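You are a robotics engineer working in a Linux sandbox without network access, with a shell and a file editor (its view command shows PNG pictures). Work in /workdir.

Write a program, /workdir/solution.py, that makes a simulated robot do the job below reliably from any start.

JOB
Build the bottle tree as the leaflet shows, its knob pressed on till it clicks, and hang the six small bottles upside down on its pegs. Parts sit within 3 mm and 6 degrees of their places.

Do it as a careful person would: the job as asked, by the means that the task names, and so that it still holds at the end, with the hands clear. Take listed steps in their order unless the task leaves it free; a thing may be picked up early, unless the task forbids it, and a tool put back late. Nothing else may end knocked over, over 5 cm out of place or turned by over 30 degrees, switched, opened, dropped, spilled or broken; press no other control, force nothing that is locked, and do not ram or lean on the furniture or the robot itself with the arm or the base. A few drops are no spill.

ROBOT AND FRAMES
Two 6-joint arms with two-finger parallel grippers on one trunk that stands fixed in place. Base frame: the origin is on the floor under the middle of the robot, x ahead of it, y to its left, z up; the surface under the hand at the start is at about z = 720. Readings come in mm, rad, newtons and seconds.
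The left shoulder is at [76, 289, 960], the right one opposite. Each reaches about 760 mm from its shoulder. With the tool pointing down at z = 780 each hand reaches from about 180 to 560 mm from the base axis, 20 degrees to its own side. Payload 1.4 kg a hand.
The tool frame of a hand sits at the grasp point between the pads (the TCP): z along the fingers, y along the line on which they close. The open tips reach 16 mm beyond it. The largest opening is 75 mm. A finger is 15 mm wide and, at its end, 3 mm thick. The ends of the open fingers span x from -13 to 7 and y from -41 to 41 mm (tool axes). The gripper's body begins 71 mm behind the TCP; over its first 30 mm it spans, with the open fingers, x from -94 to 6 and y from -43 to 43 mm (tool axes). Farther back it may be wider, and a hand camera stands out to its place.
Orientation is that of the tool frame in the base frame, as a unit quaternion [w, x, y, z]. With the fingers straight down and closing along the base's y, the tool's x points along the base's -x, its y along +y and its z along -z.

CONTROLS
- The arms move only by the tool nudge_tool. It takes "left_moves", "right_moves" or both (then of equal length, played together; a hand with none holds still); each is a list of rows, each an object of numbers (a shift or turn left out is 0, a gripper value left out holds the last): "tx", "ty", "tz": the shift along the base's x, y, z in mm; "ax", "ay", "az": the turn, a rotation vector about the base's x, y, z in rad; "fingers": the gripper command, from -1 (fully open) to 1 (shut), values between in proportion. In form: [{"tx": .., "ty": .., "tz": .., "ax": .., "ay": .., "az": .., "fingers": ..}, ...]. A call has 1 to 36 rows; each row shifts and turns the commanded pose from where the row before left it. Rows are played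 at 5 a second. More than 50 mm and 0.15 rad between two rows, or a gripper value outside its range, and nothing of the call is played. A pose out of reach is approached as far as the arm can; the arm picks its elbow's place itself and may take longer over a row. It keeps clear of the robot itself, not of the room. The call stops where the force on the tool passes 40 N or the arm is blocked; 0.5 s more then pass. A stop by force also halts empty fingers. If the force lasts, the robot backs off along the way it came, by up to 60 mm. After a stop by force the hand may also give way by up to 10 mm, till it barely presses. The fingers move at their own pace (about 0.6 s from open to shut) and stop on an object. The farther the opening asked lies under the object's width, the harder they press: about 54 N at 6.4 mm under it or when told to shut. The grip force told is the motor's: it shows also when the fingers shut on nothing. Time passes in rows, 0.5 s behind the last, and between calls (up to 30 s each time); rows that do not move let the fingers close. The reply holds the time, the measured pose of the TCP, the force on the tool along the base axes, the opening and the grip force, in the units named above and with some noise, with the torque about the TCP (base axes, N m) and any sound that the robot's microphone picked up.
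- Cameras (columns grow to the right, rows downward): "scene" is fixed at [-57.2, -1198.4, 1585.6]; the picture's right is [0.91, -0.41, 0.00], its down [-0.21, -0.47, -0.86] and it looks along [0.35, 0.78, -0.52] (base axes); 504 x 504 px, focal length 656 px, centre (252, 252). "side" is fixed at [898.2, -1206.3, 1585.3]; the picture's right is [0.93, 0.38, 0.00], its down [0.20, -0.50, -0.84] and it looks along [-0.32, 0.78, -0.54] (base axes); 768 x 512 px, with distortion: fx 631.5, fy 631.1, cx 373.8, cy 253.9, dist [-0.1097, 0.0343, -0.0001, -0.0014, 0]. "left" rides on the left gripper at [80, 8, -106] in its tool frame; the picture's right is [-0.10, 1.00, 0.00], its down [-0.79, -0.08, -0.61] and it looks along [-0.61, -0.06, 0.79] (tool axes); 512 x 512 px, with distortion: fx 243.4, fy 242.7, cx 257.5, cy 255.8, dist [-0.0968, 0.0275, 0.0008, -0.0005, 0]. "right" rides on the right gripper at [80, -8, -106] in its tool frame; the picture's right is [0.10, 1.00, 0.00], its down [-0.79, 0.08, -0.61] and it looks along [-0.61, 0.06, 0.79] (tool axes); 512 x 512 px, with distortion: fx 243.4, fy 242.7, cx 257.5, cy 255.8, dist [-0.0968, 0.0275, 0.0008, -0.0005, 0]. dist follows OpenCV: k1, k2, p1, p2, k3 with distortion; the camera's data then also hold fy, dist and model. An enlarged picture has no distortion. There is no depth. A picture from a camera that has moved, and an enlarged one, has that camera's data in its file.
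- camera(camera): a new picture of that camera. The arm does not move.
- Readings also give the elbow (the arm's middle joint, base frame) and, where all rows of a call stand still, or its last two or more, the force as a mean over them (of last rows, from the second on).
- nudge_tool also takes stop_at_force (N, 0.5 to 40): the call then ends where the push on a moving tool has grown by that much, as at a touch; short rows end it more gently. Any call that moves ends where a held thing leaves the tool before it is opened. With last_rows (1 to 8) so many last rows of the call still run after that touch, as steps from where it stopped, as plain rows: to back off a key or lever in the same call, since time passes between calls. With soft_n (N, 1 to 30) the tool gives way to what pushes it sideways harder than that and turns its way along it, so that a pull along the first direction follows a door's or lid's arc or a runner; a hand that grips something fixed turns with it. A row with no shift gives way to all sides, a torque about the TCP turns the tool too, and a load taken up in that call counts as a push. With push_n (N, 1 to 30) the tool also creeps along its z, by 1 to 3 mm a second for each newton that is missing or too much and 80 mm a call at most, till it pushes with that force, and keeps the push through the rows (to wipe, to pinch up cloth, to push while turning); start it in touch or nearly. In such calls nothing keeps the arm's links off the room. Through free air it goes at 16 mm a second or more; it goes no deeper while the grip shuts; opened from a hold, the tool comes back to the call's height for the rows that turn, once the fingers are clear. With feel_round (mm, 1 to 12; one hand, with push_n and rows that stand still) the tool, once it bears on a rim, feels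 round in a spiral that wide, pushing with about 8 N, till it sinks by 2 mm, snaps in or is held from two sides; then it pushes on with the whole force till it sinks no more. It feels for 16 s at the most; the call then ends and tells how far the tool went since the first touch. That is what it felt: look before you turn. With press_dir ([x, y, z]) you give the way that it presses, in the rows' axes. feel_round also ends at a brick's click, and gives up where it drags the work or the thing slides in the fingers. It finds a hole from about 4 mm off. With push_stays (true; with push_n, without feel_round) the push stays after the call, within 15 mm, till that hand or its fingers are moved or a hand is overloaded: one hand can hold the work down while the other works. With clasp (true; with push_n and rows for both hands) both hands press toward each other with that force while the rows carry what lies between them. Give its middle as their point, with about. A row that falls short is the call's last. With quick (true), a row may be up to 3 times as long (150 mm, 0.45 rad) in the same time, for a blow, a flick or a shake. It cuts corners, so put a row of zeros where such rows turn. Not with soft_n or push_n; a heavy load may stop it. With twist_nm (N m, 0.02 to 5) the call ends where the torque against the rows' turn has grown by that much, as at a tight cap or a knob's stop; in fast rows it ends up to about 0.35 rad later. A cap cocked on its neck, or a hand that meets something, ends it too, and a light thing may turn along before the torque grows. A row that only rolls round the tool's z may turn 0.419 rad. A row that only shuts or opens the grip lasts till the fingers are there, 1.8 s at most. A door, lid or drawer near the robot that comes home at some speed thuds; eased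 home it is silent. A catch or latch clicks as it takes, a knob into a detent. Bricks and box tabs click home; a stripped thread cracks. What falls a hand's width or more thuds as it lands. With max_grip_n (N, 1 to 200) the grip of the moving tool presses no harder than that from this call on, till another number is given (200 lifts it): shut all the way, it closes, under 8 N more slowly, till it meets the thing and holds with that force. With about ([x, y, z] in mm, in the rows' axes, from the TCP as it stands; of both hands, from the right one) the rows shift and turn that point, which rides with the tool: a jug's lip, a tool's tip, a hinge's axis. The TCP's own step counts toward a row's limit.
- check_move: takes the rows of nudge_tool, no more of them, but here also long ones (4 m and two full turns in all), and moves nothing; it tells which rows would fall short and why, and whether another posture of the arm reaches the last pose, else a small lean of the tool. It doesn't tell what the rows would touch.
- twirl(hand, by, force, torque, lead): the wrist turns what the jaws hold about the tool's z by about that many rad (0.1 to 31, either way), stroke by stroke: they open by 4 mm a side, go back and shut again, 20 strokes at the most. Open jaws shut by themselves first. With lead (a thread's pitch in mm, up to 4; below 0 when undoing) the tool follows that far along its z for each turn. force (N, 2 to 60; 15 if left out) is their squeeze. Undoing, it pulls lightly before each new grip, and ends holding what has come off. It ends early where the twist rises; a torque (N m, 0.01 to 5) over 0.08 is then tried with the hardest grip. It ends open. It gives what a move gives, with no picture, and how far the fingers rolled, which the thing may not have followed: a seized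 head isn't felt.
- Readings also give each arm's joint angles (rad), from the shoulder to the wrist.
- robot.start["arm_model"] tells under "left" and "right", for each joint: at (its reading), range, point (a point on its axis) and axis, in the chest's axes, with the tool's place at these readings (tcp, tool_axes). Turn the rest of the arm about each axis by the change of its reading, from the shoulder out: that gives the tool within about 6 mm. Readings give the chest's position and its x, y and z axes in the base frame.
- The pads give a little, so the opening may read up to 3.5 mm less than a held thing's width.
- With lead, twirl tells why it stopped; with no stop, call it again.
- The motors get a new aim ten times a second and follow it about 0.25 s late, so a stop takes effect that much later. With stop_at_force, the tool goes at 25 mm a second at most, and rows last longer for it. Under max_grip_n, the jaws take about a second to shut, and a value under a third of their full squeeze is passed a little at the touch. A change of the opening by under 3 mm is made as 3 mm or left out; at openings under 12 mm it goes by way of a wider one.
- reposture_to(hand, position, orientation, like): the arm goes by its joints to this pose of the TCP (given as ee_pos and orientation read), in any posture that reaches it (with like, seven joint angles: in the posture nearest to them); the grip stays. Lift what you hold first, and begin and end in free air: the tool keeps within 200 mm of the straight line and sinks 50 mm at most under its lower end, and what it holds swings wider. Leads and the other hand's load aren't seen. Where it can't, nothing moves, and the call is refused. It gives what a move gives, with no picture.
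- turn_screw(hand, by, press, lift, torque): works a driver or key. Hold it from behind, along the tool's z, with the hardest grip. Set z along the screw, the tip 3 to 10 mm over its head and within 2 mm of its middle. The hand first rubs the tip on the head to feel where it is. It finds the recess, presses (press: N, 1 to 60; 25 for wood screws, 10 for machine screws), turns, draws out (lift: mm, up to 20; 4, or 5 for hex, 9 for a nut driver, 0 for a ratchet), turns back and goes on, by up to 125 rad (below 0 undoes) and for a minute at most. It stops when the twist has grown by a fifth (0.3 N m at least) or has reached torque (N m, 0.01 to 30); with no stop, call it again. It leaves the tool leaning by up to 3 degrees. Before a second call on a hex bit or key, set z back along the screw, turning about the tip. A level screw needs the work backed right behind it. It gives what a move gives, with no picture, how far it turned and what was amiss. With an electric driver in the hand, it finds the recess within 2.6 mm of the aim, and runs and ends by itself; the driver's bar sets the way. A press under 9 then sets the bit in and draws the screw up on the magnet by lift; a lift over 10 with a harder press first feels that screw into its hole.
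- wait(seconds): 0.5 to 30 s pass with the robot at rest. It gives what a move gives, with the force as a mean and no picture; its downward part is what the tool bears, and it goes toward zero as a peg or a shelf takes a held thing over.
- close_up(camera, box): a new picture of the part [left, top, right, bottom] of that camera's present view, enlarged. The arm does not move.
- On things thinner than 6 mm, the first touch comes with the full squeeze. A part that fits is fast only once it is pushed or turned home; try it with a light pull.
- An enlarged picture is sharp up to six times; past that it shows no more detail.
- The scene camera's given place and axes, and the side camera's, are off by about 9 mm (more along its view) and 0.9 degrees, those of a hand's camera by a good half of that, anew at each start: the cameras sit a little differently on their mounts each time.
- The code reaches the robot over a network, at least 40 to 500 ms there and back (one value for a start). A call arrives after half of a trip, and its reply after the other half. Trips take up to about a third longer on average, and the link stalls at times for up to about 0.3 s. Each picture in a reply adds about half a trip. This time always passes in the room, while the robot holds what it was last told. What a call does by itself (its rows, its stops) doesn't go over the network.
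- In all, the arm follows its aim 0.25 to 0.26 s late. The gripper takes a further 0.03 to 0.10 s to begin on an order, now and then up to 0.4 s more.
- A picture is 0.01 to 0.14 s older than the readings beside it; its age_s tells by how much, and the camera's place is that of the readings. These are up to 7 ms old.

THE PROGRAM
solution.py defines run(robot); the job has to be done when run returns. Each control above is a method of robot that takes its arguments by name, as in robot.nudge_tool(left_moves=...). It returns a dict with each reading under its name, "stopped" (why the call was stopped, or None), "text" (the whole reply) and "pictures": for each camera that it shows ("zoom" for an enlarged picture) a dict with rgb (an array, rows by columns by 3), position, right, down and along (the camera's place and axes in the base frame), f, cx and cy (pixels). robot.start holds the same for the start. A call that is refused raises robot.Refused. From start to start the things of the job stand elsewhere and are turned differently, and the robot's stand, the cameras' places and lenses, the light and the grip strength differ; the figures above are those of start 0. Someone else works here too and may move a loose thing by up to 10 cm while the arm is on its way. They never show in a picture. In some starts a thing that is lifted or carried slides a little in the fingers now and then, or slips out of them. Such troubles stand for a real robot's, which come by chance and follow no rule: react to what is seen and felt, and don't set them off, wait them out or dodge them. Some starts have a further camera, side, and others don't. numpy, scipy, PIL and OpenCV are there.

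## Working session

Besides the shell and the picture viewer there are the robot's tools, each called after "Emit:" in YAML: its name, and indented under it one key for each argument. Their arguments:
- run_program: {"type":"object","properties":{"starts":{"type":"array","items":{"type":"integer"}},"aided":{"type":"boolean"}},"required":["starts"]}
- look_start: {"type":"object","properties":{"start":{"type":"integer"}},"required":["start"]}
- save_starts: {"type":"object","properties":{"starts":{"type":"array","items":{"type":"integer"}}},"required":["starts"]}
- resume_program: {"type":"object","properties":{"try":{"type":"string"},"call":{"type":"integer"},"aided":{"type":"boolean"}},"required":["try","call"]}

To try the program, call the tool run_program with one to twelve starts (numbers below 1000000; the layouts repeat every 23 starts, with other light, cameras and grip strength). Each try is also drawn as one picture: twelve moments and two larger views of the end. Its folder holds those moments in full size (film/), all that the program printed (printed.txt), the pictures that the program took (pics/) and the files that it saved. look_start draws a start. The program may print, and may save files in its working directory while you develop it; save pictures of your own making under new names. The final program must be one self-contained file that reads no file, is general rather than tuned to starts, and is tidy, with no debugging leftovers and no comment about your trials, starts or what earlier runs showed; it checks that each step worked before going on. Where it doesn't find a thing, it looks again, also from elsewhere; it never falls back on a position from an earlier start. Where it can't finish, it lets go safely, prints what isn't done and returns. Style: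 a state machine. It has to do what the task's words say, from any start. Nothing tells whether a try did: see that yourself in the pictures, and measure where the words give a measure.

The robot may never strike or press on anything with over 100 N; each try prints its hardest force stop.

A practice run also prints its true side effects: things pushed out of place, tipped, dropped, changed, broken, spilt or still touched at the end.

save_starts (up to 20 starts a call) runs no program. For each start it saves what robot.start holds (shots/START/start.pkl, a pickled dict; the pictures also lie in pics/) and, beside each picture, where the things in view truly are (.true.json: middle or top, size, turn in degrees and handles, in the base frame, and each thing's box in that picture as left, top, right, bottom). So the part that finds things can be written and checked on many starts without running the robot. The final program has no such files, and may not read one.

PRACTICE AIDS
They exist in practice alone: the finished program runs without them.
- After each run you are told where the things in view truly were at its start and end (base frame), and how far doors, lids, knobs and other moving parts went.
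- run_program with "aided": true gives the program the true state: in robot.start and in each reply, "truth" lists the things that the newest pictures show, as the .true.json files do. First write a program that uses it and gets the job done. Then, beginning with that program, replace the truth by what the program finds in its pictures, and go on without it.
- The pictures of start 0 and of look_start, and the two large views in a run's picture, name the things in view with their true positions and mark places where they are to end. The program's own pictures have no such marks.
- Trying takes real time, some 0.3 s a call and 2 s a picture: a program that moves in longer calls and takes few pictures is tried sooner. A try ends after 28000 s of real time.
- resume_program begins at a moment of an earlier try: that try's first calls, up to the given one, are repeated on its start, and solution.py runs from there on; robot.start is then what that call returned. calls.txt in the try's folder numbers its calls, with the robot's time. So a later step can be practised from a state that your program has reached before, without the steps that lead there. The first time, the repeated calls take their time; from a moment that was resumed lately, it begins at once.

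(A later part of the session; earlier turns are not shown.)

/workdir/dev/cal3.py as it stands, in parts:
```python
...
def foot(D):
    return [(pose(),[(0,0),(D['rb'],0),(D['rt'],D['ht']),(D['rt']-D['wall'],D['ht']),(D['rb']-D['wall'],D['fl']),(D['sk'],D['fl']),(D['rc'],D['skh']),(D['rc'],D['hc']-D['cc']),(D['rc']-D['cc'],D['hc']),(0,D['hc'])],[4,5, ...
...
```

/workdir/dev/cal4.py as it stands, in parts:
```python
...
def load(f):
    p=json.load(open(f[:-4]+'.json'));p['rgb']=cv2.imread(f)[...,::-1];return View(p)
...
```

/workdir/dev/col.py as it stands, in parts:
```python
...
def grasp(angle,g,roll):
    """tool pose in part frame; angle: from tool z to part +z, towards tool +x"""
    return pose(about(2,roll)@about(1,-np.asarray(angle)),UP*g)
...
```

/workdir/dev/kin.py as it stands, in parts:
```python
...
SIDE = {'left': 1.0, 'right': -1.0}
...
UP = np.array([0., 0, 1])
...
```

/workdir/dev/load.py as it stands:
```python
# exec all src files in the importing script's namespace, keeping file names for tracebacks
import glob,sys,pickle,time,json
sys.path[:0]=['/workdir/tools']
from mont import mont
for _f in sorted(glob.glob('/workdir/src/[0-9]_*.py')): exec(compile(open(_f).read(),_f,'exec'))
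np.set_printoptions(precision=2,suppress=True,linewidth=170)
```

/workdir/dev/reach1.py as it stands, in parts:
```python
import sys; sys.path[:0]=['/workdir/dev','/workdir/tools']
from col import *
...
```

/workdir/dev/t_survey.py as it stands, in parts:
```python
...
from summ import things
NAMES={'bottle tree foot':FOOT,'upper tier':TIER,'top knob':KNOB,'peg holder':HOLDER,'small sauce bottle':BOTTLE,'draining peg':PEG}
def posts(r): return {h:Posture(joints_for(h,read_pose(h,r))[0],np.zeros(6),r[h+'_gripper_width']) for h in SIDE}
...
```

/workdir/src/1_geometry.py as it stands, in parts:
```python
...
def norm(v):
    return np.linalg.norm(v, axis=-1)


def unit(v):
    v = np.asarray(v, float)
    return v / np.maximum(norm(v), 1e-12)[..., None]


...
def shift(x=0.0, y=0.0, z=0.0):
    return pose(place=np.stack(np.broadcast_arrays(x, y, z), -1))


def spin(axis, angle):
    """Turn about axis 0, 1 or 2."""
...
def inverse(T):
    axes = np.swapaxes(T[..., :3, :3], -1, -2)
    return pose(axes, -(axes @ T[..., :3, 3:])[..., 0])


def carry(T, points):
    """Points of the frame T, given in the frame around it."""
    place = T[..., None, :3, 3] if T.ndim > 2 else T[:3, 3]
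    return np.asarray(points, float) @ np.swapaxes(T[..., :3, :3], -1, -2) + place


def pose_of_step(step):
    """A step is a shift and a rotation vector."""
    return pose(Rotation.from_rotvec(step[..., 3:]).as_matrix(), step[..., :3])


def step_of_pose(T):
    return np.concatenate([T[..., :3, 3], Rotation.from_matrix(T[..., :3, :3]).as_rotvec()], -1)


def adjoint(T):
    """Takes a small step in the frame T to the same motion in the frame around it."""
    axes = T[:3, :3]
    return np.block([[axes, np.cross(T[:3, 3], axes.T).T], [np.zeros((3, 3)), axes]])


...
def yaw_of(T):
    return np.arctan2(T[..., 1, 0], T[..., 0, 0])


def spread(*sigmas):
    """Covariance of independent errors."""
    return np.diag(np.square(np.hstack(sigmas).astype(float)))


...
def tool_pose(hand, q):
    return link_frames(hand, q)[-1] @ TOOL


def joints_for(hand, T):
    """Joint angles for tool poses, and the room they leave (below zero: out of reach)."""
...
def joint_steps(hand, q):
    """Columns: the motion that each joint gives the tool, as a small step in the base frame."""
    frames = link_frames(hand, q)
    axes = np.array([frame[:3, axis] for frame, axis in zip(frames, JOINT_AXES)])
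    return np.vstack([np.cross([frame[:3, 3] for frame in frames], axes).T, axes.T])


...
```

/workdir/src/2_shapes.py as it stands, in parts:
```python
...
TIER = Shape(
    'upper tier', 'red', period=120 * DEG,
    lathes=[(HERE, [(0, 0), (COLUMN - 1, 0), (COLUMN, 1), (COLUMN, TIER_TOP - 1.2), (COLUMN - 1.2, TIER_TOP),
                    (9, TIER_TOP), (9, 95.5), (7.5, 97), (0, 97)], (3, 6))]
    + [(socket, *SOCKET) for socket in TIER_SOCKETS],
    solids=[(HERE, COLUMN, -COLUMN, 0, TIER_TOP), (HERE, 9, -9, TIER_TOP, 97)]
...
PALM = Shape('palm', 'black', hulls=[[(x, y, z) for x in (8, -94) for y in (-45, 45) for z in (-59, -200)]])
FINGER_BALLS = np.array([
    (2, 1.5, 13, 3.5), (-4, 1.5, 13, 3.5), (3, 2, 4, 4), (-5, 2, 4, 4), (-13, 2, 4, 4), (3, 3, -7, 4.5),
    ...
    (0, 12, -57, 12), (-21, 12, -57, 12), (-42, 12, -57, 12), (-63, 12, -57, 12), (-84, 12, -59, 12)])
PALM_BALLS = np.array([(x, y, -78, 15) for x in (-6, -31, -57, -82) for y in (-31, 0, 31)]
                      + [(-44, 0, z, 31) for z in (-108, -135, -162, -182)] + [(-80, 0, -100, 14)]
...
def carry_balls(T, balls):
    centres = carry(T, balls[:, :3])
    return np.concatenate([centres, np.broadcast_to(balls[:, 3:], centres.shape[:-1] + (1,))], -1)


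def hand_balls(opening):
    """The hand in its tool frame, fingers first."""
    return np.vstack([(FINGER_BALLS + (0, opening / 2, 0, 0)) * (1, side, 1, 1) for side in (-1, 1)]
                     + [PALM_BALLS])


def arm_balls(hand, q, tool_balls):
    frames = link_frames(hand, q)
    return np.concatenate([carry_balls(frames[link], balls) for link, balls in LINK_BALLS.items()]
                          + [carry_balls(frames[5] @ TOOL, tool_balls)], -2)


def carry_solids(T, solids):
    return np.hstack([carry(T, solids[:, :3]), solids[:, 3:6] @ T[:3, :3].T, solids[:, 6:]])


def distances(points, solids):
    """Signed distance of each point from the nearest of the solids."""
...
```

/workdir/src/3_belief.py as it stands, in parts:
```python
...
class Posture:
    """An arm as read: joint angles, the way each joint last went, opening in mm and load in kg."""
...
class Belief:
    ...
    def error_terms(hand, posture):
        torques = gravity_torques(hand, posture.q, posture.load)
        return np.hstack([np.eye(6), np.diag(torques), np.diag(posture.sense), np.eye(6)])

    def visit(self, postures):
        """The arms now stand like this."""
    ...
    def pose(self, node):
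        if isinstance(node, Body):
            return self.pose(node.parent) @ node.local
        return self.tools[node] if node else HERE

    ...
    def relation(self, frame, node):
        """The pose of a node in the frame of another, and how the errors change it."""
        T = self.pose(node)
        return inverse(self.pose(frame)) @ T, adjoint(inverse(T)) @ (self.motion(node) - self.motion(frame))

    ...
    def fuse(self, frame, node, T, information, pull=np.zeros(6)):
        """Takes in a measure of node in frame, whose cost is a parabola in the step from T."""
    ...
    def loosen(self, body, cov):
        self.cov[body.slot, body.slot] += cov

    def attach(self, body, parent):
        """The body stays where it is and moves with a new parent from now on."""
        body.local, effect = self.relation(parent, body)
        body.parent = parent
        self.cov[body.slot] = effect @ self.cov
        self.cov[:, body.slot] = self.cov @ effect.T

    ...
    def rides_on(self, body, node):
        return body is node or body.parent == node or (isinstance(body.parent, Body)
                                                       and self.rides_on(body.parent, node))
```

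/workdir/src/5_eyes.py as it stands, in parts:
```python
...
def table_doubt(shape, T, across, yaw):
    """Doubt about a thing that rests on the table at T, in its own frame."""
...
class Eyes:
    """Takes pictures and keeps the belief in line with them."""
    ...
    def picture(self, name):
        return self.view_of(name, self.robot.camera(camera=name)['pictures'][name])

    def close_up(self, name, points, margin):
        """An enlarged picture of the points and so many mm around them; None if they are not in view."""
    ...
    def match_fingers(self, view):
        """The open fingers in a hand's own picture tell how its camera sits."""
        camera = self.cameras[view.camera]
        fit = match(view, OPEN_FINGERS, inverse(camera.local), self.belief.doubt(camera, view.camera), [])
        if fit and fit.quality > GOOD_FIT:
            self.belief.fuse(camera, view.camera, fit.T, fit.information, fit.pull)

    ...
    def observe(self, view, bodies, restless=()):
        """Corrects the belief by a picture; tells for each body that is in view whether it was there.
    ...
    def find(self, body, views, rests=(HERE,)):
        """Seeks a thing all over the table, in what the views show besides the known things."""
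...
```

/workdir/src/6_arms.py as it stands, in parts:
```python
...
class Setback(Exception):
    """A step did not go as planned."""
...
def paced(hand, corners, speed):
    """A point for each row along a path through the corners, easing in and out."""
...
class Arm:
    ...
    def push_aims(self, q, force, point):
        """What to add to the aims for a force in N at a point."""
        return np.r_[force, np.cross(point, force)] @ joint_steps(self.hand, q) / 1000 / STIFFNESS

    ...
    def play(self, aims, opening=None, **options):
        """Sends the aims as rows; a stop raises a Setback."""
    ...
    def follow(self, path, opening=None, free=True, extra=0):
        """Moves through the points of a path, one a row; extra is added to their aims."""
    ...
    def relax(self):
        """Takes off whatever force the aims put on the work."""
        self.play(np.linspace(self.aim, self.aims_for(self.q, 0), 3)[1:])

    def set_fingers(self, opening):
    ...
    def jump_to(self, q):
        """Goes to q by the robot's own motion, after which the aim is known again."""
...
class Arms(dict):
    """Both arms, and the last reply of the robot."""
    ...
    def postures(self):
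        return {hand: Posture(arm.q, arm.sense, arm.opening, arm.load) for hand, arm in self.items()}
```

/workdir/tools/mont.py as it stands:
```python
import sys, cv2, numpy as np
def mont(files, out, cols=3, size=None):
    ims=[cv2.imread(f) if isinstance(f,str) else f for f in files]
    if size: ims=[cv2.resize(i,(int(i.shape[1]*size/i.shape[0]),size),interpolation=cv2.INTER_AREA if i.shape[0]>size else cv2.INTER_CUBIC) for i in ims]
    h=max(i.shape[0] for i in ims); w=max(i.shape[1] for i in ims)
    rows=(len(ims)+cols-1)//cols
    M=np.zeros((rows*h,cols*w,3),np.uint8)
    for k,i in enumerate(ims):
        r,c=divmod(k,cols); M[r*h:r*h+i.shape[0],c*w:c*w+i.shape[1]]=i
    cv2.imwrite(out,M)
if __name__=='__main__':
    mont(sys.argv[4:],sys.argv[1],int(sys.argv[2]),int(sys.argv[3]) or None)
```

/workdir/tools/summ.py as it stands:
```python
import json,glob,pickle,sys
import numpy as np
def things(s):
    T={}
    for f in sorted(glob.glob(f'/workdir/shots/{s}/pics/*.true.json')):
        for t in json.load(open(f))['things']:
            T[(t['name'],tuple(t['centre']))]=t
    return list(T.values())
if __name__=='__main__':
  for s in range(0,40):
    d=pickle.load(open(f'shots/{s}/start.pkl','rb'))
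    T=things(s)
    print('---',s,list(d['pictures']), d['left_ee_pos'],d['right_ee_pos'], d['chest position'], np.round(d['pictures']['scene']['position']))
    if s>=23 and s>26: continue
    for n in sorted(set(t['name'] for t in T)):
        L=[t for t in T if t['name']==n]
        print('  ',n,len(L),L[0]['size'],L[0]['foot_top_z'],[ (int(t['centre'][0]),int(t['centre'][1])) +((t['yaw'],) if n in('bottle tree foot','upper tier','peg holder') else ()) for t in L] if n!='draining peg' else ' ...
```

```bash
cd /workdir && cat > src/7_planner.py <<'E'
# -------------------------------------------------------------------------------------- planning

@dataclass(eq=False)
class Hold:
    """A way to hold a part: the tool's pose in the part's frame, but for the part's symmetry."""
    grasp: np.ndarray
    width: float
    cost: float
    picks: bool = True
    fits: bool = True

    @property
    def opening(self):
        return min(self.width + 24, OPEN)


def hold(height, lean, width, cost, roll=0, **uses):
    """lean: degrees from the fingers to the part's axis, toward the camera."""
    return Hold(shift(z=height) @ spin(2, roll * DEG) @ spin(1, -lean * DEG), width, cost, **uses)


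@dataclass(eq=False)
class Kind:
    """How a part is handled. tip: its frame that goes ahead, along -z; depth: how far it goes on."""
    shape: Shape
    tip: np.ndarray
    depth: float
    press: float
    mass: float
    holds: list

    @property
    def spins(self):
        return spin(2, np.arange(0, 2 * np.pi - 0.01, self.shape.period or 15 * DEG))


KINDS = {kind.shape: kind for kind in (
    Kind(TIER, HERE, 20, 12, 0.08, [hold(79, lean, 48, cost, roll) for roll in range(0, 120, 10)
                                    for lean, cost in ((-175, 0), (-160, 0), (-145, 0.3), (-130, 0.8), (-115, 2))]),
    Kind(KNOB, HERE, 12, 24, 0.02, [hold(28, lean, 40, cost)
                                    for lean, cost in ((-180, 0), (-165, 0), (-150, 0.3), (-135, 0.8), (-120, 2))]),
    Kind(PEG, HERE, SOCKET_DEPTH, 12, 0.02, [hold(90, lean, 15, cost)
                                             for lean, cost in ((-150, 0), (-135, 0), (-120, 0.8))]),
    Kind(BOTTLE, shift(z=BOTTLE_LENGTH) @ FLIP, PEG_LENGTH - SOCKET_DEPTH, 3, 0.12,
         [hold(132, lean, 26, cost, fits=False) for lean, cost in ((-150, 0.3), (-135, 0), (-120, 0.3), (-105, 1))]
         + [hold(32, lean, 53, cost, picks=False) for lean, cost in ((30, 0), (45, 0), (60, 0.8))]))}


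@dataclass(eq=False)
class Seat:
    """A place on the tree: where the tip of its part ends, in the frame of the owner."""
    kind: Kind
    owner: Body
    frame: np.ndarray
    part: Body = None


@dataclass
class Pick:
    hand: str
    part: Body
    hold: Hold
    grasp: np.ndarray


@dataclass
class Fitting:
    """turn: by how much the tree has to be turned first; frame: the seat's, spun as the tip will be."""
    hand: str
    seat: Seat
    turn: float
    frame: np.ndarray


BACK_OFF, STAND_OFF, LIFT = 70.0, 30.0, 55.0
TRAVEL_MARGIN, LEAST_MARGIN = 28.0, 3.0
MAST = np.array([[10, 0, 1000, 0, 0, 1, 90, 0, 600]], float)
PLATFORM_FRONT, PLATFORM_TOP, LEAFLET_FRONT, LEAFLET_TOP = 135.0, 893.0, 735.0, 1060.0
RESTS = [(300, 330, 1020, -25, 60, 0), (270, 400, 1050, -30, 55, 0), (220, 480, 1090, -35, 55, 0)]
NOTHING = (np.inf, None)


def stance(hand, x, y, z, yaw, pitch, roll):
    """Joint angles for a pose given for the left hand, in degrees, and mirrored for the right."""
    side = SIDE[hand]
    return joints_for(hand, shift(x, side * y, z) @ spin(2, side * yaw * DEG) @ spin(1, pitch * DEG)
                      @ spin(0, side * roll * DEG) @ pose(TOOL[:3, :3]))[0]


def part_balls(shape):
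    """Balls that about fill a part."""
    balls = []
    for x, y, z, *axis, radius, _, half in shape.solids:
        centre, axis = np.array([x, y, z]), np.array(axis)
        size = min(radius, half)
        balls += [(*centre + along * axis, size)
                  for along in np.linspace(size - half, half - size, int(2 * (half - size) / size) + 1)]
        if radius > 10:
            across = unit(np.cross(axis, (0.6, 0.8, 0)))
            balls += [(*centre + end * (half - 3) * axis
                       + (radius - 3) * (np.cos(angle) * across + np.sin(angle) * np.cross(axis, across)), 3)
                      for end in (-1, 1) for angle in np.arange(6) * 60 * DEG]
    return np.array(balls)


def ball_gaps(balls, others):
    return (norm(balls[..., None, :3] - others[..., None, :, :3]) - others[..., None, :, 3]).min(-1)


def cheapest(costs, clearance_of, tries=250):
    """The total cost and index of the best candidate that keeps clear; narrow gaps cost extra."""
    best = NOTHING
    for flat in np.argsort(costs, axis=None)[:tries]:
        index = np.unravel_index(flat, costs.shape)
        if costs[index] + 0.1 >= best[0]:
            break
        gap = clearance_of(*index)
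        if gap > LEAST_MARGIN:
            best = min(best, (costs[index] + 5 * np.exp(-gap / 6), index), key=lambda option: option[0])
    return best


class Planner:
    """Chooses grasps, turns of the tree and ways, in the true joint angles of the belief."""

    def __init__(self, belief, foot):
        self.belief, self.foot = belief, foot
        self.random = np.random.default_rng(0)

    def turned(self, angle):
        """The motion of the tree when it is turned about its column."""
        middle = pose(place=self.belief.pose(self.foot)[:3, 3])
        return middle @ spin(2, angle) @ inverse(middle)

    def solids(self, *without, turn=0.0):
        belief, motion = self.belief, self.turned(turn)
        return np.vstack([MAST] + [
            carry_solids((motion if belief.rides_on(body, self.foot) else HERE) @ belief.pose(body), body.shape.solids)
            for body in belief.things() if body not in without])

    def rest(self, hand):
        """Where an idle arm waits: clear of all that the tree can sweep, and with a view of it."""
        sweep = np.array([[*carry(self.belief.pose(self.foot), 160 * UP), *UP, 175, 0, 160]])
        for place in RESTS:
            q = stance(hand, *place)
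            balls = arm_balls(hand, q, hand_balls(OPEN))
            if (distances(balls[:, :3], sweep) - balls[:, 3]).min() > 45:
                break
        return q

    def resting_balls(self, hand):
        return arm_balls(hand, self.rest(hand), hand_balls(OPEN))

    @staticmethod
    def clearance(hand, q, tool_balls, solids, other_arm, far=LEAFLET_FRONT):
        """The narrowest gap around an arm; far is how far ahead it may reach, short of the leaflet."""
        balls = arm_balls(hand, q, tool_balls)
        x, z = balls[..., 0], balls[..., 2]
        links = balls.shape[-2] - len(tool_balls)
        gaps = np.minimum.reduce([distances(balls[..., :3], solids), z - TABLE,
                                  np.maximum(x - PLATFORM_FRONT, z - PLATFORM_TOP),
                                  np.maximum(far - x, z - LEAFLET_TOP) + TRAVEL_MARGIN,
                                  ball_gaps(balls, other_arm) - 6]) - balls[..., 3]
        gaps[..., :links] -= 10
        outer = balls[..., links:, :][..., tool_balls[:, 0] > 30, :]
        own = ball_gaps(outer, balls[..., :links - 3, :]) - outer[..., 3] + 15
        return np.minimum(gaps.min(-1), own.min(-1))

    def effort(self, hand, poses):
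        """Joint angles for rows of tool poses, and how awkward the worst pose of each row is."""
        q, room = joints_for(hand, poses)
        read = q - self.belief.errors[hand][:6]
        room = np.minimum(room, np.minimum(read - JOINT_LOW, JOINT_HIGH - read).min(-1))
        cost = 5 * np.exp(-room.clip(0) / 0.15) + 0.6 * q[..., 4] ** 2 + 0.15 * q[..., 5] ** 2
        return q, np.where(room > 0.07, cost, np.inf).max(-1)

    def pick(self, hand, parts, hold):
        """The best way for a hand to take one of the parts in this hold."""
        belief, spins = self.belief, KINDS[parts[0].shape].spins
        places = np.array([belief.pose(part) for part in parts])
        grasps = (places[:, None] @ spins @ hold.grasp)[:, :, None]
        q, costs = self.effort(hand, np.concatenate(
            [grasps @ shift(z=-BACK_OFF * np.array([1, 0.5, 0.2, 0])), shift(z=LIFT) @ grasps], 2))
        costs += hold.cost + norm(places[:, None, :2, 3] - belief.pose(self.foot)[:2, 3]) / 150
        solids, others = self.solids(), [self.solids(part) for part in parts]
        balls, other_arm = hand_balls(hold.opening), self.resting_balls(OTHER[hand])

        def gap(k, s):
            far = max(LEAFLET_FRONT, places[k, 0, 3] + 45)
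            return min(self.clearance(hand, q[k, s, :4], balls, solids, other_arm, far).min(),
                       self.clearance(hand, q[k, s, 4], balls, others[k], other_arm, far))

        cost, index = cheapest(costs, gap)
        return (cost, Pick(hand, parts[index[0]], hold, spins[index[1]] @ hold.grasp)) if index else NOTHING

    def fitting(self, hand, seats, grasp, width, turns, part=None):
        """The best way to set a part, held so, on one of the seats, after one of the turns."""
        kind = seats[0].kind
        frames = np.array([seat.frame @ kind.spins for seat in seats])
        tips = self.turned(turns)[:, None, None] @ (np.array([self.belief.pose(seat.owner) for seat in seats])[:, None] @ frames)
        tip_to_tool = inverse(kind.tip) @ grasp
        outs = shift(z=np.array([kind.depth + STAND_OFF, kind.depth, kind.depth / 2, 0, 0]))
        backs = shift(z=-BACK_OFF * np.array([0, 0, 0, 0, 1]))
        q, costs = self.effort(hand, tips[..., None, :, :] @ (outs @ tip_to_tool @ backs))
        costs += ((turns != 0) * 2.5 + 1.2 * np.abs(turns))[:, None, None]
        balls, other_arm = hand_balls(width + 14), self.resting_balls(OTHER[hand])
        entry, eye = inverse(tip_to_tool)[:3, 3], np.array([80, 0, -106])
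        sight = np.c_[eye + np.outer(np.linspace(0.2, 0.75, 8), entry - eye), np.full(8, -4)]
        solids = {}

        def gap(t, k, s):
            if t not in solids:
                solids[t] = self.solids(part, turn=turns[t])
            return min(self.clearance(hand, q[t, k, s], balls, solids[t], other_arm).min(),
                       self.clearance(hand, q[t, k, s, 1], np.vstack([balls, sight]), solids[t], other_arm))

        cost, index = cheapest(costs, gap)
        return (cost, Fitting(hand, seats[index[1]], turns[index[0]], frames[index[1:]])) if index else NOTHING

    def choose(self, parts, seats, turns):
        """The easiest pick and fitting that go together, directly or by a hand-over."""
        kind, options = seats[0].kind, []
        picks = {(hand, hold): self.pick(hand, parts, hold) for hand in SIDE for hold in kind.holds if hold.picks}
        for hand in SIDE:
            for hold in kind.holds:
                ways = [picks.get((hand, hold), NOTHING)]
                if not hold.picks:
                    ways += [(cost + 3, pick) for (giver, _), (cost, pick) in picks.items() if giver != hand]
                cost, pick = min(ways, key=lambda way: way[0])
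                if pick and hold.fits:
                    more, fitting = self.fitting(hand, seats, hold.grasp, hold.width, turns)
                    options.append((cost + more + hold.cost, pick, fitting, hold))
        cost, *plan = min(options, key=lambda option: option[0], default=(np.inf,))
        return plan if cost < np.inf else None

    def turning(self, knob, angle):
        """The grasp on the knob that gets the tree farthest toward a turn, and how far that is."""
        kind, options = KINDS[KNOB], []
        strokes = angle * np.array([1, 0.75, 0.5, 0.34, 0.2])
        turns = strokes[:, None] * np.linspace(0, 1, 6)
        solids = {}
        for hand in SIDE:
            other_arm = self.resting_balls(OTHER[hand])
            for hold in kind.holds:
                grasps = self.turned(turns)[:, None] @ (self.belief.pose(knob) @ kind.spins @ hold.grasp)[:, None]
                q, costs = self.effort(hand, np.concatenate(
                    [grasps, grasps[:, :, [0, 0, 5, 5]] @ shift(z=-BACK_OFF * np.array([1, 0.5, 0.5, 1]))], 2))
                costs += hold.cost + 5 * (angle / strokes)[:, None] + 0.3 * (hand == 'left')

                def gap(k, s):
                    gaps = []
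                    for step, poses in ((0, [0, 6, 7]), (2, [2]), (3, [3]), (5, [5, 8, 9])):
                        if (k, step) not in solids:
                            solids[k, step] = self.solids(turn=turns[k, step])
                        gaps.append(self.clearance(hand, q[k, s, poses], hand_balls(hold.opening), solids[k, step],
                                                   other_arm).min())
                    return min(gaps)

                cost, index = cheapest(costs, gap, 40)
                if index:
                    options.append((cost, Pick(hand, knob, hold, kind.spins[index[1]] @ hold.grasp), strokes[index[0]]))
        return min(options, key=lambda option: option[0])[1:] if options else None

    def meeting(self, part, wanted):
        """Joint angles for the hand that holds the part, and the pick by which the other takes it."""
        giver, kind, count = part.parent, KINDS[part.shape], 500
        taker, uniform = OTHER[giver], self.random.uniform
        places = (shift(*uniform((340, -250, 880), (540, 250, 1180), (count, 3)).T)
                  @ spin(2, SIDE[giver] * uniform(50, 150, count) * DEG) @ spin(1, uniform(20, 110, count) * DEG)
                  @ shift(*-part.shape.middle))
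        held = places[:, None] @ kind.spins
        backs = shift(z=-BACK_OFF * np.array([0, 0.5, 1]))
        given, giving = self.effort(giver, (held @ inverse(part.local))[:, :, None] @ backs)
        taken, taking = self.effort(taker, (held @ wanted.grasp)[:, :, None] @ backs)
        costs = (giving[:, :, None] + taking[:, None] + ((places[:, 2, 3] - TABLE) / 150 - places[:, 2, 2])[:, None, None])
        costs += (costs > costs.min((1, 2), keepdims=True) + 0.02) * 0.5
        solids, open_hand = self.solids(part), hand_balls(wanted.opening)
        loaded = np.vstack([hand_balls(OPEN), carry_balls(part.local, part_balls(part.shape))])

        def gap(k, g, t):
            giving_arm = arm_balls(giver, given[k, g, 0], hand_balls(OPEN))
            taking_arm = arm_balls(taker, taken[k, t, 0], open_hand)
            return min(self.clearance(giver, given[k, g], loaded, solids, self.resting_balls(taker)).min() - 20,
                       self.clearance(taker, taken[k, t], open_hand, solids, self.resting_balls(giver) + 999).min() - 15,
                       self.clearance(taker, taken[k, t], open_hand, MAST, giving_arm).min(),
                       self.clearance(giver, given[k, g], hand_balls(OPEN), MAST, taking_arm).min())

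        cost, index = cheapest(costs, gap)
        if index is None:
            raise Setback('there is no room to pass the part from hand to hand')
        return given[index[0], index[1], 0], Pick(taker, part, wanted, kind.spins[index[2]] @ wanted.grasp)

    def way(self, hand, goal, opening):
        """Corners of a path to the goal that keeps a margin wherever its ends allow one."""
        belief = self.belief
        held = [body for body in belief.things() if body.parent == hand]
        balls = np.vstack([hand_balls(opening)] + [carry_balls(body.local, part_balls(body.shape)) for body in held])
        solids, other = self.solids(*held), OTHER[hand]
        other_arm = arm_balls(other, belief.joints[other], hand_balls(belief.postures[other].opening))
        ends = np.array([belief.joints[hand], goal])
        end_balls = arm_balls(hand, ends, balls)
        far = max(LEAFLET_FRONT, end_balls[..., 0].max() + 10)
        end_gaps = self.clearance(hand, ends, balls, solids, other_arm, far)
        marks = np.array([(0, 0, 0, 0), (88, 0, -117, 0), (-90, 0, -60, 0)], float)

        def apart(a, b):
            return norm(arm_balls(hand, a, marks)[..., :3] - arm_balls(hand, b, marks)[..., :3]).max(-1)

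        def is_clear(q, margin):
            needed = np.minimum(margin, (end_gaps - 2.5 + 0.12 * apart(q[:, None], ends)).min(1))
            return self.clearance(hand, q, balls, solids, other_arm, far) >= needed

        tools = tool_pose(hand, ends)[:, None]
        eased = np.concatenate([shift(z=np.array([50, 110, 190])) @ tools, tools @ shift(z=np.array([-50, -110])),
                                shift(x=np.array([-60, -120]), z=90) @ tools], 1).reshape(-1, 4, 4)
        nodes, blocked = ends, set()
        for margin in TRAVEL_MARGIN * np.array([1, 1, 1, 0.7, 0.5]):
            q, room = joints_for(hand, eased)
            nodes = np.vstack([nodes, q[(room > 0.08) & is_clear(q, margin)]])
            costs = apart(nodes[:, None], nodes) + 60 * norm(nodes[:, None] - nodes) + 25
            passed = set()
            for edge in blocked if margin == TRAVEL_MARGIN else ():
                costs[edge] = costs[edge[::-1]] = np.inf
            for _ in range(150):
                lengths, previous = dijkstra(costs, indices=1, return_predecessors=True)
                if np.isinf(lengths[0]):
                    break
                route = [0]
                while route[-1] != 1:
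                    route.append(previous[route[-1]])
                for edge in zip(route, route[1:]):
                    line = np.linspace(*nodes[list(edge)], int(costs[edge] / 18) + 2)
                    if edge not in passed and not is_clear(line, margin).all():
                        costs[edge] = costs[edge[::-1]] = np.inf
                        blocked.add(edge)
                        break
                    passed.add(edge)
                else:
                    return nodes[route]
            between = ends[0] + self.random.uniform(size=(30, 1)) * (ends[1] - ends[0])
            eased = (shift(*self.random.uniform((-120, -80, 0), (30, 80, 230), (30, 3)).T)
                     @ tool_pose(hand, between + self.random.normal(0, 0.15, (30, 6))))
        raise Setback(f'there is no free way for the {hand} arm')
E
cat > src/8_job.py <<'E'
# ------------------------------------------------------------------------------------------ job

LOOKOUTS = [(270, 190, 1060, -30, 78, 0), (330, 250, 1030, -45, 45, -30), (350, 350, 1050, 10, 68, 0)]
MORE_LOOKOUTS = [(430, 200, 1100, -10, 70, 0), (420, 450, 1050, 25, 60, 0), (300, 420, 1030, 45, 80, 0)]
ENTRY_GAP = 5.0


class Motion:
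    """Moves the arms to true poses, as far as the belief knows them."""

    def __init__(self, arms, belief, planner):
        self.arms, self.belief, self.planner = arms, belief, planner

    def tool(self, hand):
        self.belief.visit(self.arms.postures())
        return self.belief.pose(hand)

    def as_read(self, hand, path):
        arm, belief = self.arms[hand], self.belief
        sense, result = arm.sense, []
        for before, q in zip([belief.joints[hand], *path], path):
            sense = np.clip(sense + (q - before) / BACKLASH, -1, 1)
            result.append(q - belief.error_terms(hand, Posture(q, sense, 0, arm.load)) @ belief.errors[hand])
        return np.array(result)

    def joints(self, hand, poses):
        q, room = joints_for(hand, poses)
        if np.min(room) < 0:
            raise Setback(f'the {hand} hand cannot reach there')
        return q

    def travel(self, hand, goal, opening=None):
        arm = self.arms[hand]
        if not arm.aim_known:
            arm.jump_to(arm.q)
        self.tool(hand)
        corners = self.planner.way(hand, goal, max(arm.opening, opening or 0))
        arm.follow(self.as_read(hand, paced(hand, corners, BRISK)), opening)

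    def park(self, hand):
        rest = self.planner.rest(hand)
        if np.abs(self.arms[hand].q - rest).max() > 0.15:
            self.travel(hand, rest, OPEN)

    def sweep(self, hand, poses, speed, **options):
        self.tool(hand)
        corners = np.vstack([self.belief.joints[hand], self.joints(hand, poses)])
        self.arms[hand].follow(self.as_read(hand, paced(hand, corners, speed)), **options)

    def slide(self, hand, goal, speed, **options):
        """Moves the tool to a pose in a straight line."""
        start = self.tool(hand)
        step = step_of_pose(inverse(start) @ goal)
        self.sweep(hand, start @ pose_of_step(np.outer(np.linspace(0.2, 1, 5), step)), speed, **options)

    def trim(self, hand, goal, frame, weights, enough):
        """Nudges a frame that rides on the tool onto a goal, with the joints that step most surely."""
        arm = self.arms[hand]
        for attempt in range(5):
            now = self.tool(hand) @ frame
            error = weights * step_of_pose(inverse(now) @ goal)
            if norm(error) < enough * (1 + 0.15 * attempt) or attempt == 4:
                return norm(error)
            effects = weights[:, None] * (adjoint(inverse(now)) @ joint_steps(hand, self.belief.joints[hand]))
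            used = effects * JOINT_SETS[:, None]
            moves = (np.linalg.pinv(used, 1e-3) @ error) * JOINT_SETS
            misses = norm(error - moves @ effects.T) ** 2 + JOINT_SETS @ (STEP_SCATTER * norm(effects.T)) ** 2
            move = moves[(misses + 100 * norm(moves) ** 2).argmin()]
            if not move.any():
                return norm(error)
            arm.follow(self.as_read(hand, [self.belief.joints[hand] + move]))

    def press(self, hand, direction, point, force):
        """Bears on the work for a moment."""
        arm = self.arms[hand]
        push = arm.push_aims(arm.q, force * direction, point)
        arm.play(arm.aim + np.outer([0.25, 0.5, 0.7, 0.85, 1, 1, 1, 0.6, 0.2, 0], push))


class Job:
    """The state machine. Each state is a method that returns the next one."""

    def __init__(self, robot):
        self.arms = Arms(robot)
        self.eyes = Eyes(robot, self.arms.postures)
        self.belief = self.eyes.belief
        self.foot, self.holder, self.tier, self.knob = [self.new_body(shape) for shape in (FOOT, HOLDER, TIER, KNOB)]
        self.pegs, self.bottles = [[self.new_body(shape) for _ in range(6)] for shape in (PEG, BOTTLE)]
        self.planner = Planner(self.belief, self.foot)
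        self.motion = Motion(self.arms, self.belief, self.planner)
        sockets = [[Seat(KINDS[PEG], owner, socket @ shift(z=-SOCKET_DEPTH)) for socket in frames]
                   for owner, frames in ((self.foot, FOOT_SOCKETS), (self.tier, TIER_SOCKETS))]
        self.steps = [[Seat(KINDS[TIER], self.foot, shift(z=COLUMN_TOP) @ spin(2, 60 * DEG))],
                      [Seat(KINDS[KNOB], self.tier, shift(z=TIER_TOP))], *sockets,
                      *[[Seat(KINDS[BOTTLE], seat.owner, seat.frame @ shift(z=SOCKET_DEPTH)) for seat in level]
                        for level in sockets]]
        self.pick = self.fitting = self.hold = None

    def new_body(self, shape):
        return self.belief.add(shape, HERE, np.eye(6))

    def run(self, state):
        while state:
            state = state()

    # What the states share.

    def tree(self):
        return [body for body in self.belief.things() if self.belief.rides_on(body, self.foot)]

    def look(self, camera, *targets):
        """A whole picture, in which the targets may have moved."""
        things = self.belief.things()
        loose = [body for body in things if body.parent is None]
        return self.eyes.observe(self.eyes.picture(camera), things, [*targets, *loose])

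    def look_closely(self, camera, points, margin, bodies, restless=()):
        return self.eyes.observe(self.eyes.close_up(camera, points, margin), bodies, restless)

    def lineage(self, body):
        return self.lineage(body.parent) + [body] if isinstance(body, Body) else []

    def take(self, pick):
        """Goes to a part and closes the fingers on it."""
        hand, part, motion, belief = pick.hand, pick.part, self.motion, self.belief
        motion.travel(hand, motion.joints(hand, belief.pose(part) @ pick.grasp @ shift(z=-BACK_OFF)), pick.hold.opening)
        fit = self.look(hand, part).get(part)
        if not fit or fit.quality < POOR_FIT:
            raise Setback(f'the {part.shape.name} is not where it was')
        motion.slide(hand, belief.pose(part) @ pick.grasp, CAREFUL)
        ends = carry(belief.pose(part), [(0, 0, 0), 2 * part.shape.middle * UP])
        self.look_closely(hand, ends, part.shape.solids[0, 6] + 10, self.lineage(part), [part])
        motion.trim(hand, belief.pose(part) @ pick.grasp, HERE, np.array([0.5, 1, 0.5, 30, 15, 30]), 1.5)
        motion.tool(hand)
        before = belief.relation(hand, part)[0]
        self.arms[hand].set_fingers(0)
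        motion.tool(hand)
        if abs(self.arms[hand].opening - pick.hold.width + 1.5) > 4:
            raise Setback(f'the fingers missed the {part.shape.name}')
        return before

    def seize(self, hand, part):
        """The part now moves with the hand, which has centred it between its pads."""
        belief = self.belief
        belief.attach(part, hand)
        self.arms[hand].load = KINDS[part.shape].mass
        to_tool = adjoint(inverse(part.local))
        belief.loosen(part, to_tool @ spread(0.7, 2, 0.7, 0.04, 0.015, 0.04) @ to_tool.T)
        axis = part.local[:3, 2]
        level = unit(axis * (1, 0, 1))
        T = pose_of_step(np.r_[0, 0, 0, np.cross(axis, level)]) @ part.local
        T[1, 3] = 0
        rows = np.array([[0, 1 / 0.4, 0, 0, 0, 0], [0, 0, 0, *np.cross(level, (0, 1, 0)) / 0.01]]) @ adjoint(T)
        belief.fuse(hand, part, T, rows.T @ rows)

    def let_go(self, hand, opening):
        arm = self.arms[hand]
        arm.load = 0.0
        arm.relax()
        arm.set_fingers(opening)
        self.motion.slide(hand, self.motion.tool(hand) @ shift(z=-BACK_OFF), CAREFUL)

    # The states.

    def survey(self):
        eyes, views = self.eyes, []
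        for count, lookout in enumerate(LOOKOUTS):
            for hand, arm in self.arms.items():
                q = stance(hand, *lookout)
                if arm.aim_known:
                    arm.follow(paced(hand, [arm.q, q], BRISK))
                else:
                    arm.jump_to(q)
            for hand in SIDE:
                views.append(eyes.picture(hand))
                if count == 0:
                    eyes.match_fingers(views[-1])
        views = [eyes.picture(name) for name in eyes.fixed] + views
        for body in (self.foot, self.holder, self.tier, *self.bottles, self.knob):
            if not eyes.find(body, views):
                raise Setback(f'the {body.shape.name} is not to be seen')
            if body is self.holder:
                for peg, hole in zip(self.pegs, HOLES):
                    self.belief.put(peg, body, hole, spread(0.3, 0.3, 0.3, 0.005, 0.005, 0.001))
        return self.choose

    def choose(self):
        seats = next(([seat for seat in step if not seat.part] for step in self.steps
                      if not all(seat.part for seat in step)), None)
        if seats is None:
            return self.finish
        parts = [body for body in self.belief.things(seats[0].kind.shape) if body not in self.tree()]
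        turns = np.arange(-180, 181, 15) * DEG if self.knob in self.tree() else np.zeros(1)
        self.motion.tool('left')
        plan = self.planner.choose(parts, seats, turns)
        if plan is None:
            raise Setback(f'there is no way to bring a {parts[0].shape.name} to its place')
        self.pick, self.fitting, self.hold = plan
        return self.turn if self.fitting.turn else self.fetch

    def turn(self):
        belief = self.belief
        plan = self.planner.turning(self.knob, self.fitting.turn)
        if plan is None:
            raise Setback('there is no way to turn the tree')
        pick, angle = plan
        hand = pick.hand
        self.motion.park(OTHER[hand])
        self.take(pick)
        before = self.motion.tool(hand)
        self.motion.sweep(hand, self.planner.turned(angle * np.linspace(0.1, 1, 10)) @ before, (18.0, 0.1), free=False)
        self.arms[hand].relax()
        motion = self.motion.tool(hand) @ inverse(before)
        middle = carry(motion, belief.pose(self.knob)[:3, 3])
        self.foot.local = shift(*middle[:2], TABLE) @ spin(2, yaw_of(self.foot.local) + yaw_of(motion))
        belief.loosen(self.foot, table_doubt(FOOT, self.foot.local, 3, 0.06))
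        self.let_go(hand, pick.hold.opening)
        self.look(hand)
        return self.choose

    def fetch(self):
        pick = self.pick
        hand, part = pick.hand, pick.part
        self.motion.park(OTHER[hand])
        self.take(pick)
        self.seize(hand, part)
        self.motion.slide(hand, shift(z=LIFT) @ self.motion.tool(hand), CAREFUL)
        return self.fit if hand == self.fitting.hand else self.hand_over

    def hand_over(self):
        part = self.pick.part
        giver = part.parent
        q, pick = self.planner.meeting(part, self.hold)
        self.motion.travel(giver, q)
        self.take(pick)
        self.seize(pick.hand, part)
        self.let_go(giver, self.pick.hold.opening)
        self.motion.park(giver)
        return self.fit

    def fit(self):
        part, motion, belief = self.pick.part, self.motion, self.belief
        hand, kind = part.parent, KINDS[part.shape]
        self.fitting = self.planner.fitting(hand, [self.fitting.seat], inverse(part.local), self.hold.width,
                                            np.zeros(1), part)[1]
        if self.fitting is None:
            raise Setback(f'the {part.shape.name} cannot be brought to its place as it is held')
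        seat = self.fitting.seat

        def tip_at(out):
            return belief.pose(seat.owner) @ self.fitting.frame @ shift(z=out)

        def tool_at(out):
            return tip_at(out) @ inverse(part.local @ kind.tip)

        def gap():
            return (inverse(tip_at(0)) @ motion.tool(hand) @ part.local @ kind.tip)[2, 3]

        def look_at_entry(camera):
            points = carry(tip_at(kind.depth), np.outer((-30, 45), UP))
            self.look_closely(camera, points, 25, self.tree() + [part], [part])

        motion.travel(hand, motion.joints(hand, tool_at(kind.depth + STAND_OFF)))
        self.look(hand, part)
        look_at_entry(OTHER[hand])
        motion.slide(hand, tool_at(kind.depth + ENTRY_GAP), SLOW)
        look_at_entry(hand)
        weights = np.array([1, 1, 0.25, 35, 35, 25 if part.shape.period else 5])
        motion.trim(hand, tip_at(kind.depth + ENTRY_GAP), part.local @ kind.tip, weights, 0.9)
        look_at_entry(hand)
        motion.slide(hand, tool_at(kind.depth - 8), SLOW, free=False)
        gap()
        motion.slide(hand, tool_at(-2), SLOW if kind.depth < 40 else CAREFUL, free=False)
        gap()
        motion.press(hand, -tip_at(0)[:3, 2], tip_at(0)[:3, 3], kind.press)
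        gap()
        belief.put(part, seat.owner, self.fitting.frame @ inverse(kind.tip), spread(0.5, 0.5, 2, 0.01, 0.01, 0.01))
        belief.loosen(self.foot, table_doubt(FOOT, self.foot.local, 1.5, 0.02))
        seat.part = part
        self.let_go(hand, self.hold.width + 14)
        self.look(hand, part)
        return self.choose

    def finish(self):
        for hand in SIDE:
            self.motion.park(hand)


def run(robot):
    job = Job(robot)
    job.run(job.survey)
E
cat > dev/t_plan.py <<'E'
from load import *
from summ import things
def layout(s):
    T=things(s);g=lambda n:[t for t in T if t['name']==n];P=lambda t,y=0:shift(*t['centre'][:2],720)@spin(2,(t['yaw']+y)*DEG)
    t=g('upper tier')[0]
    return dict(foot=P(g('bottle tree foot')[0],30),holder=P(g('peg holder')[0]),bottles=[P(t) for t in g('small sauce bottle')],tier=P(t,-30),knob=P(g('top knob')[0]))
class Rb:
    start=pickle.load(open('/workdir/shots/0/start.pkl','rb'))
def test(s):
    J=Job(Rb);B=J.belief;P=J.planner;L=layout(s);Z=np.eye(6)*1e-6;t0=time.time()
    for n in('foot','holder','tier','knob'): B.put(getattr(J,n),None,L[n],Z)
    for b,T in zip(J.bottles,L['bottles']): B.put(b,None,T,Z)
    for b,T in zip(J.pegs,HOLES): B.put(b,J.holder,T,Z)
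    J.motion.tool=lambda h:None
    def go(h,q,op=OPEN,plan=True):
        if plan:
            try: n=len(paced(h,P.way(h,q,op),BRISK))
            except Setback: print('[noway]',end='');n=0
            rows.append(n)
        B.visit({**B.postures,h:Posture(q,np.zeros(6),op)})
    at=lambda h,T,op,plan=False:go(h,joints_for(h,T)[0],op,plan)
    rows=[]
    for h in SIDE: go(h,P.rest(h),plan=False)
    def park(h):
        if abs(B.joints[h]-P.rest(h)).max()>.1: go(h,P.rest(h))
    out=f"{s} foot {L['foot'][:2,3]} "
    for _ in range(60):
        try: st=J.choose()
        except Setback as e: out+=str(e);break
        if st==J.finish: break
        if st==J.turn:
            r=P.turning(J.knob,J.fitting.turn)
            if r is None: out+='NOTURN';break
            pk,a=r;h=pk.hand;park(OTHER[h]);at(h,B.pose(J.knob)@pk.grasp@shift(z=-70),64,True)
            J.foot.local=P.turned(a)@J.foot.local;at(h,B.pose(J.knob)@pk.grasp@shift(z=-70),64);out+=f'({h[0]}{a/DEG:.0f})';continue
        pk,f=J.pick,J.fitting;h=pk.hand;part=pk.part;k=f.seat.kind;park(OTHER[h]);G=B.pose(part)@pk.grasp
        at(h,G@shift(z=-70),pk.hold.opening,True);at(h,G,pk.hold.width);B.attach(part,h);at(h,shift(z=LIFT)@G,pk.hold.width)
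        if f.hand!=h:
            try: q,p2=P.meeting(part,J.hold)
            except Setback: out+='NOMEET';break
            go(h,q,pk.hold.width);G=B.pose(part)@p2.grasp;at(p2.hand,G@shift(z=-70),OPEN,True);at(p2.hand,G,53);B.attach(part,p2.hand);at(h,B.pose(h)@shift(z=-70),50);park(h);out+=f'{h[0]}{B.pose(part)[2,3]:.0f}>';h=p2.hand
        c,f=P.fitting(h,[f.seat],inverse(part.local),J.hold.width,np.zeros(1),part)
        if f is None: out+='NOFIT';break
        T=lambda d:B.pose(f.seat.owner)@f.frame@shift(z=d)@inverse(part.local@k.tip)
        at(h,T(k.depth+30),J.hold.width,True);at(h,T(0),J.hold.width);B.attach(part,f.seat.owner);f.seat.part=part;at(h,B.pose(h)@shift(z=-70),J.hold.width+14)
        out+=f"{h[0].upper()}{np.degrees(np.arctan2(J.hold.grasp[2,0],J.hold.grasp[2,2])):.0f}:{c:.1f} "
    print(out,f'| rows {sum(rows)} max {max(rows or [0])} {time.time()-t0:.0f}s',flush=True)
if __name__=='__main__':
    for s in map(int,sys.argv[1:]): test(s)
E
cd dev && export OMP_NUM_THREADS=1 OPENBLAS_NUM_THREADS=1; python t_plan.py 0 4
```

```text
[noway]0 foot [429. -71.] L-130:0.6 L-135:0.4 R-135:0.2 L-150:0.2 L-150:0.2 R-135:0.2 R-135:0.6 (r-45)R-135:0.2 r1090>L30:0.7 l1069>R30:0.3 (r45)r910>L45:0.3 r1079>L30:0.1 (r-75)r1064>L30:0.2 (r-120)r1092>L30:0.2  | rows 936 max 34 18s
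4 foot [453. -14.] there is no way to bring a upper tier to its place | rows 0 max 0 0s
```

```bash
cd /workdir/dev && export OMP_NUM_THREADS=1 OPENBLAS_NUM_THREADS=1; cat > /tmp/a.py <<'E'
import sys; sys.path.insert(0,'/workdir/dev')
from t_plan import *
for g in (79,82,85):
  for lean in(-175,-160,-145,-130,-115):
    o=[]
    for roll in range(0,120,10):
        h=hold(g,lean,48,0,roll);b=carry_balls(h.grasp@shift(z=-np.array([70,35,20,14,7,0])),hand_balls(72));o.append((distances(b[...,:3],TIER.solids)-b[...,3]).min())
    print(g,lean,np.array(o).round(0))
J=Job(Rb);B=J.belief;P=J.planner;L=layout(4);Z=np.eye(6)*1e-6
for n in('foot','holder','tier','knob'): B.put(getattr(J,n),None,L[n],Z)
for b,T in zip(J.bottles,L['bottles']): B.put(b,None,T,Z)
for b,T in zip(J.pegs,HOLES): B.put(b,J.holder,T,Z)
print(np.array([P.pick('left',[J.tier],h)[0] for h in KINDS[TIER].holds]).reshape(12,5).T)
print(np.array([P.fitting('left',J.steps[0],h.grasp,48,np.zeros(1))[0] for h in KINDS[TIER].holds]).reshape(12,5).T)
E
python /tmp/a.py
```

```text
79 -175 [ 5. -1. -6. -8. -8. -5. -1. -5. -8. -8. -6. -1.]
79 -160 [ 7.  1. -4. -8. -8. -6. -1. -6. -8. -8. -4.  1.]
79 -145 [ 7.  2. -2. -6. -8. -6. -2. -6. -8. -6. -2.  2.]
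79 -130 [ 6.  2. -2. -4. -7. -6. -2. -6. -7. -4. -2.  2.]
79 -115 [ 4.  1. -1. -4. -5. -5. -2. -5. -5. -4. -1.  1.]
82 -175 [ 6. -0. -5. -7. -6. -3.  2. -3. -6. -7. -5. -0.]
82 -160 [ 8.  3. -2. -6. -6. -4.  0. -4. -6. -6. -2.  3.]
82 -145 [ 9.  4. -0. -4. -6. -3. -1. -3. -6. -4. -0.  4.]
82 -130 [ 8.  5.  0. -2. -5. -4.  0. -4. -5. -2.  0.  5.]
82 -115 [ 6.  4.  1. -1. -3. -3. -0. -3. -3. -1.  1.  4.]
85 -175 [ 7.  1. -3. -5. -5. -2.  3. -2. -5. -5. -3.  1.]
85 -160 [10.  4. -1. -4. -4. -3.  2. -3. -4. -4. -1.  4.]
85 -145 [10.  6.  2. -3. -4. -2.  1. -2. -4. -3.  2.  6.]
85 -130 [10.  7.  3. -0. -2. -2.  2. -2. -2. -0.  3.  7.]
85 -115 [9. 7. 4. 2. 0. 0. 2. 0. 0. 2. 4. 7.]
[[4.38  inf  inf  inf  inf  inf  inf  inf  inf  inf  inf  inf]
 [3.5   inf  inf  inf  inf  inf  inf  inf  inf  inf  inf  inf]
 [ inf  inf  inf  inf  inf  inf  inf  inf  inf  inf  inf  inf]
 [ inf  inf  inf  inf  inf  inf  inf  inf  inf  inf  inf  inf]
 [ inf  inf  inf  inf  inf  inf  inf  inf  inf  inf  inf  inf]]
[[ inf  inf  inf  inf  inf  inf  inf  inf  inf  inf  inf  inf]
 [ inf  inf 2.67 1.77 1.4  1.29 1.39 1.73 2.57  inf  inf  inf]
 [0.55 0.29 0.16 0.08 0.04 0.02 0.04 0.08 0.16 0.28 0.52 1.25]
 [0.56 0.39 0.24 0.12 0.05 0.02 0.04 0.12 0.23 0.38 0.54 0.84]
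 [1.01 0.67 0.41 0.24 0.13 0.1  0.13 0.23 0.39 0.65 0.98 1.34]]
```

```bash
cd /workdir/dev && export OMP_NUM_THREADS=1 OPENBLAS_NUM_THREADS=1; python - <<'E'
s=open('../src/2_shapes.py').read()
a=s.index('FINGER_BALLS = '); b=s.index("PALM_BALLS = ")
s=s[:a]+'''FINGER_BALLS = np.array([(x, y, z, radius) for z, y, radius, row in (
    (14.5, 1.3, 1.7, (4, -4)), (8, 1.8, 2.2, (4, -3, -10)), (0, 2.3, 2.7, (4, -6, -16)), (-9, 2.8, 3.3, (4, -9, -22)),
    (-19, 4, 5, (3, -12, -27)), (-30, 6, 7, (2, -16, -34)), (-43, 9, 9, (1, -18, -37, -54)),
    (-57, 12, 12, (0, -21, -42, -63, -84))) for x in row])
'''+s[b:]
open('../src/2_shapes.py','w').write(s)
E
cat > /tmp/a.py <<'E'
import sys; sys.path.insert(0,'/workdir/dev')
from t_plan import *
for g,op in ((78,62),(80,62),(80,66),(80,72)):
  for lean in(-175,-160,-145,-130,-115):
    o=[]
    for roll in range(0,70,10):
        h=hold(g,lean,48,0,roll);b=carry_balls(h.grasp@shift(z=-8-np.array([70,35,20,14,7,0])),hand_balls(op));o.append((distances(b[...,:3],TIER.solids)-b[...,3]).min())
    print(g,op,lean,np.array(o).round(1))
E
python /tmp/a.py
```

```text
78 62 -175 [6.7 3.1 0.8 1.1 1.  2.8 5.6]
78 62 -160 [6.6 4.  1.1 0.4 1.6 2.8 6.1]
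78 62 -145 [6.6 5.  1.8 0.3 1.4 3.3 6.3]
78 62 -130 [6.6 4.3 2.5 0.7 0.9 3.6 6.7]
78 62 -115 [4.  2.5 2.4 1.6 0.9 2.9 6.6]
80 62 -175 [6.7 4.2 2.  2.3 2.2 4.  6.7]
80 62 -160 [6.6 5.1 2.2 1.7 2.8 4.  6.6]
80 62 -145 [6.6 6.1 3.  1.5 2.6 4.5 6.6]
80 62 -130 [6.7 6.1 3.7 1.9 2.1 4.7 6.7]
80 62 -115 [6.  4.  3.6 2.8 2.1 4.  6.6]
80 66 -175 [7.6 3.2 0.6 0.8 0.7 2.9 6.6]
80 66 -160 [8.6 4.2 0.8 0.1 1.3 2.8 6.5]
80 66 -145 [ 8.6  5.   1.7 -0.1  1.2  3.2  6.6]
80 66 -130 [7.7 5.1 2.2 0.3 0.6 3.7 7.3]
80 66 -115 [5.7 3.3 2.2 1.2 0.6 2.9 7.2]
80 72 -175 [ 7.1  1.8 -1.6 -1.5 -1.6  1.4  6.4]
80 72 -160 [ 8.5  3.  -1.2 -2.3 -0.7  1.1  5.8]
80 72 -145 [ 8.7  3.9 -0.2 -2.4 -0.7  1.9  5.8]
80 72 -130 [ 7.6  3.8  0.8 -2.  -1.5  2.4  6.7]
80 72 -115 [ 5.4  3.2  0.5 -1.  -1.6  1.5  6.6]
```

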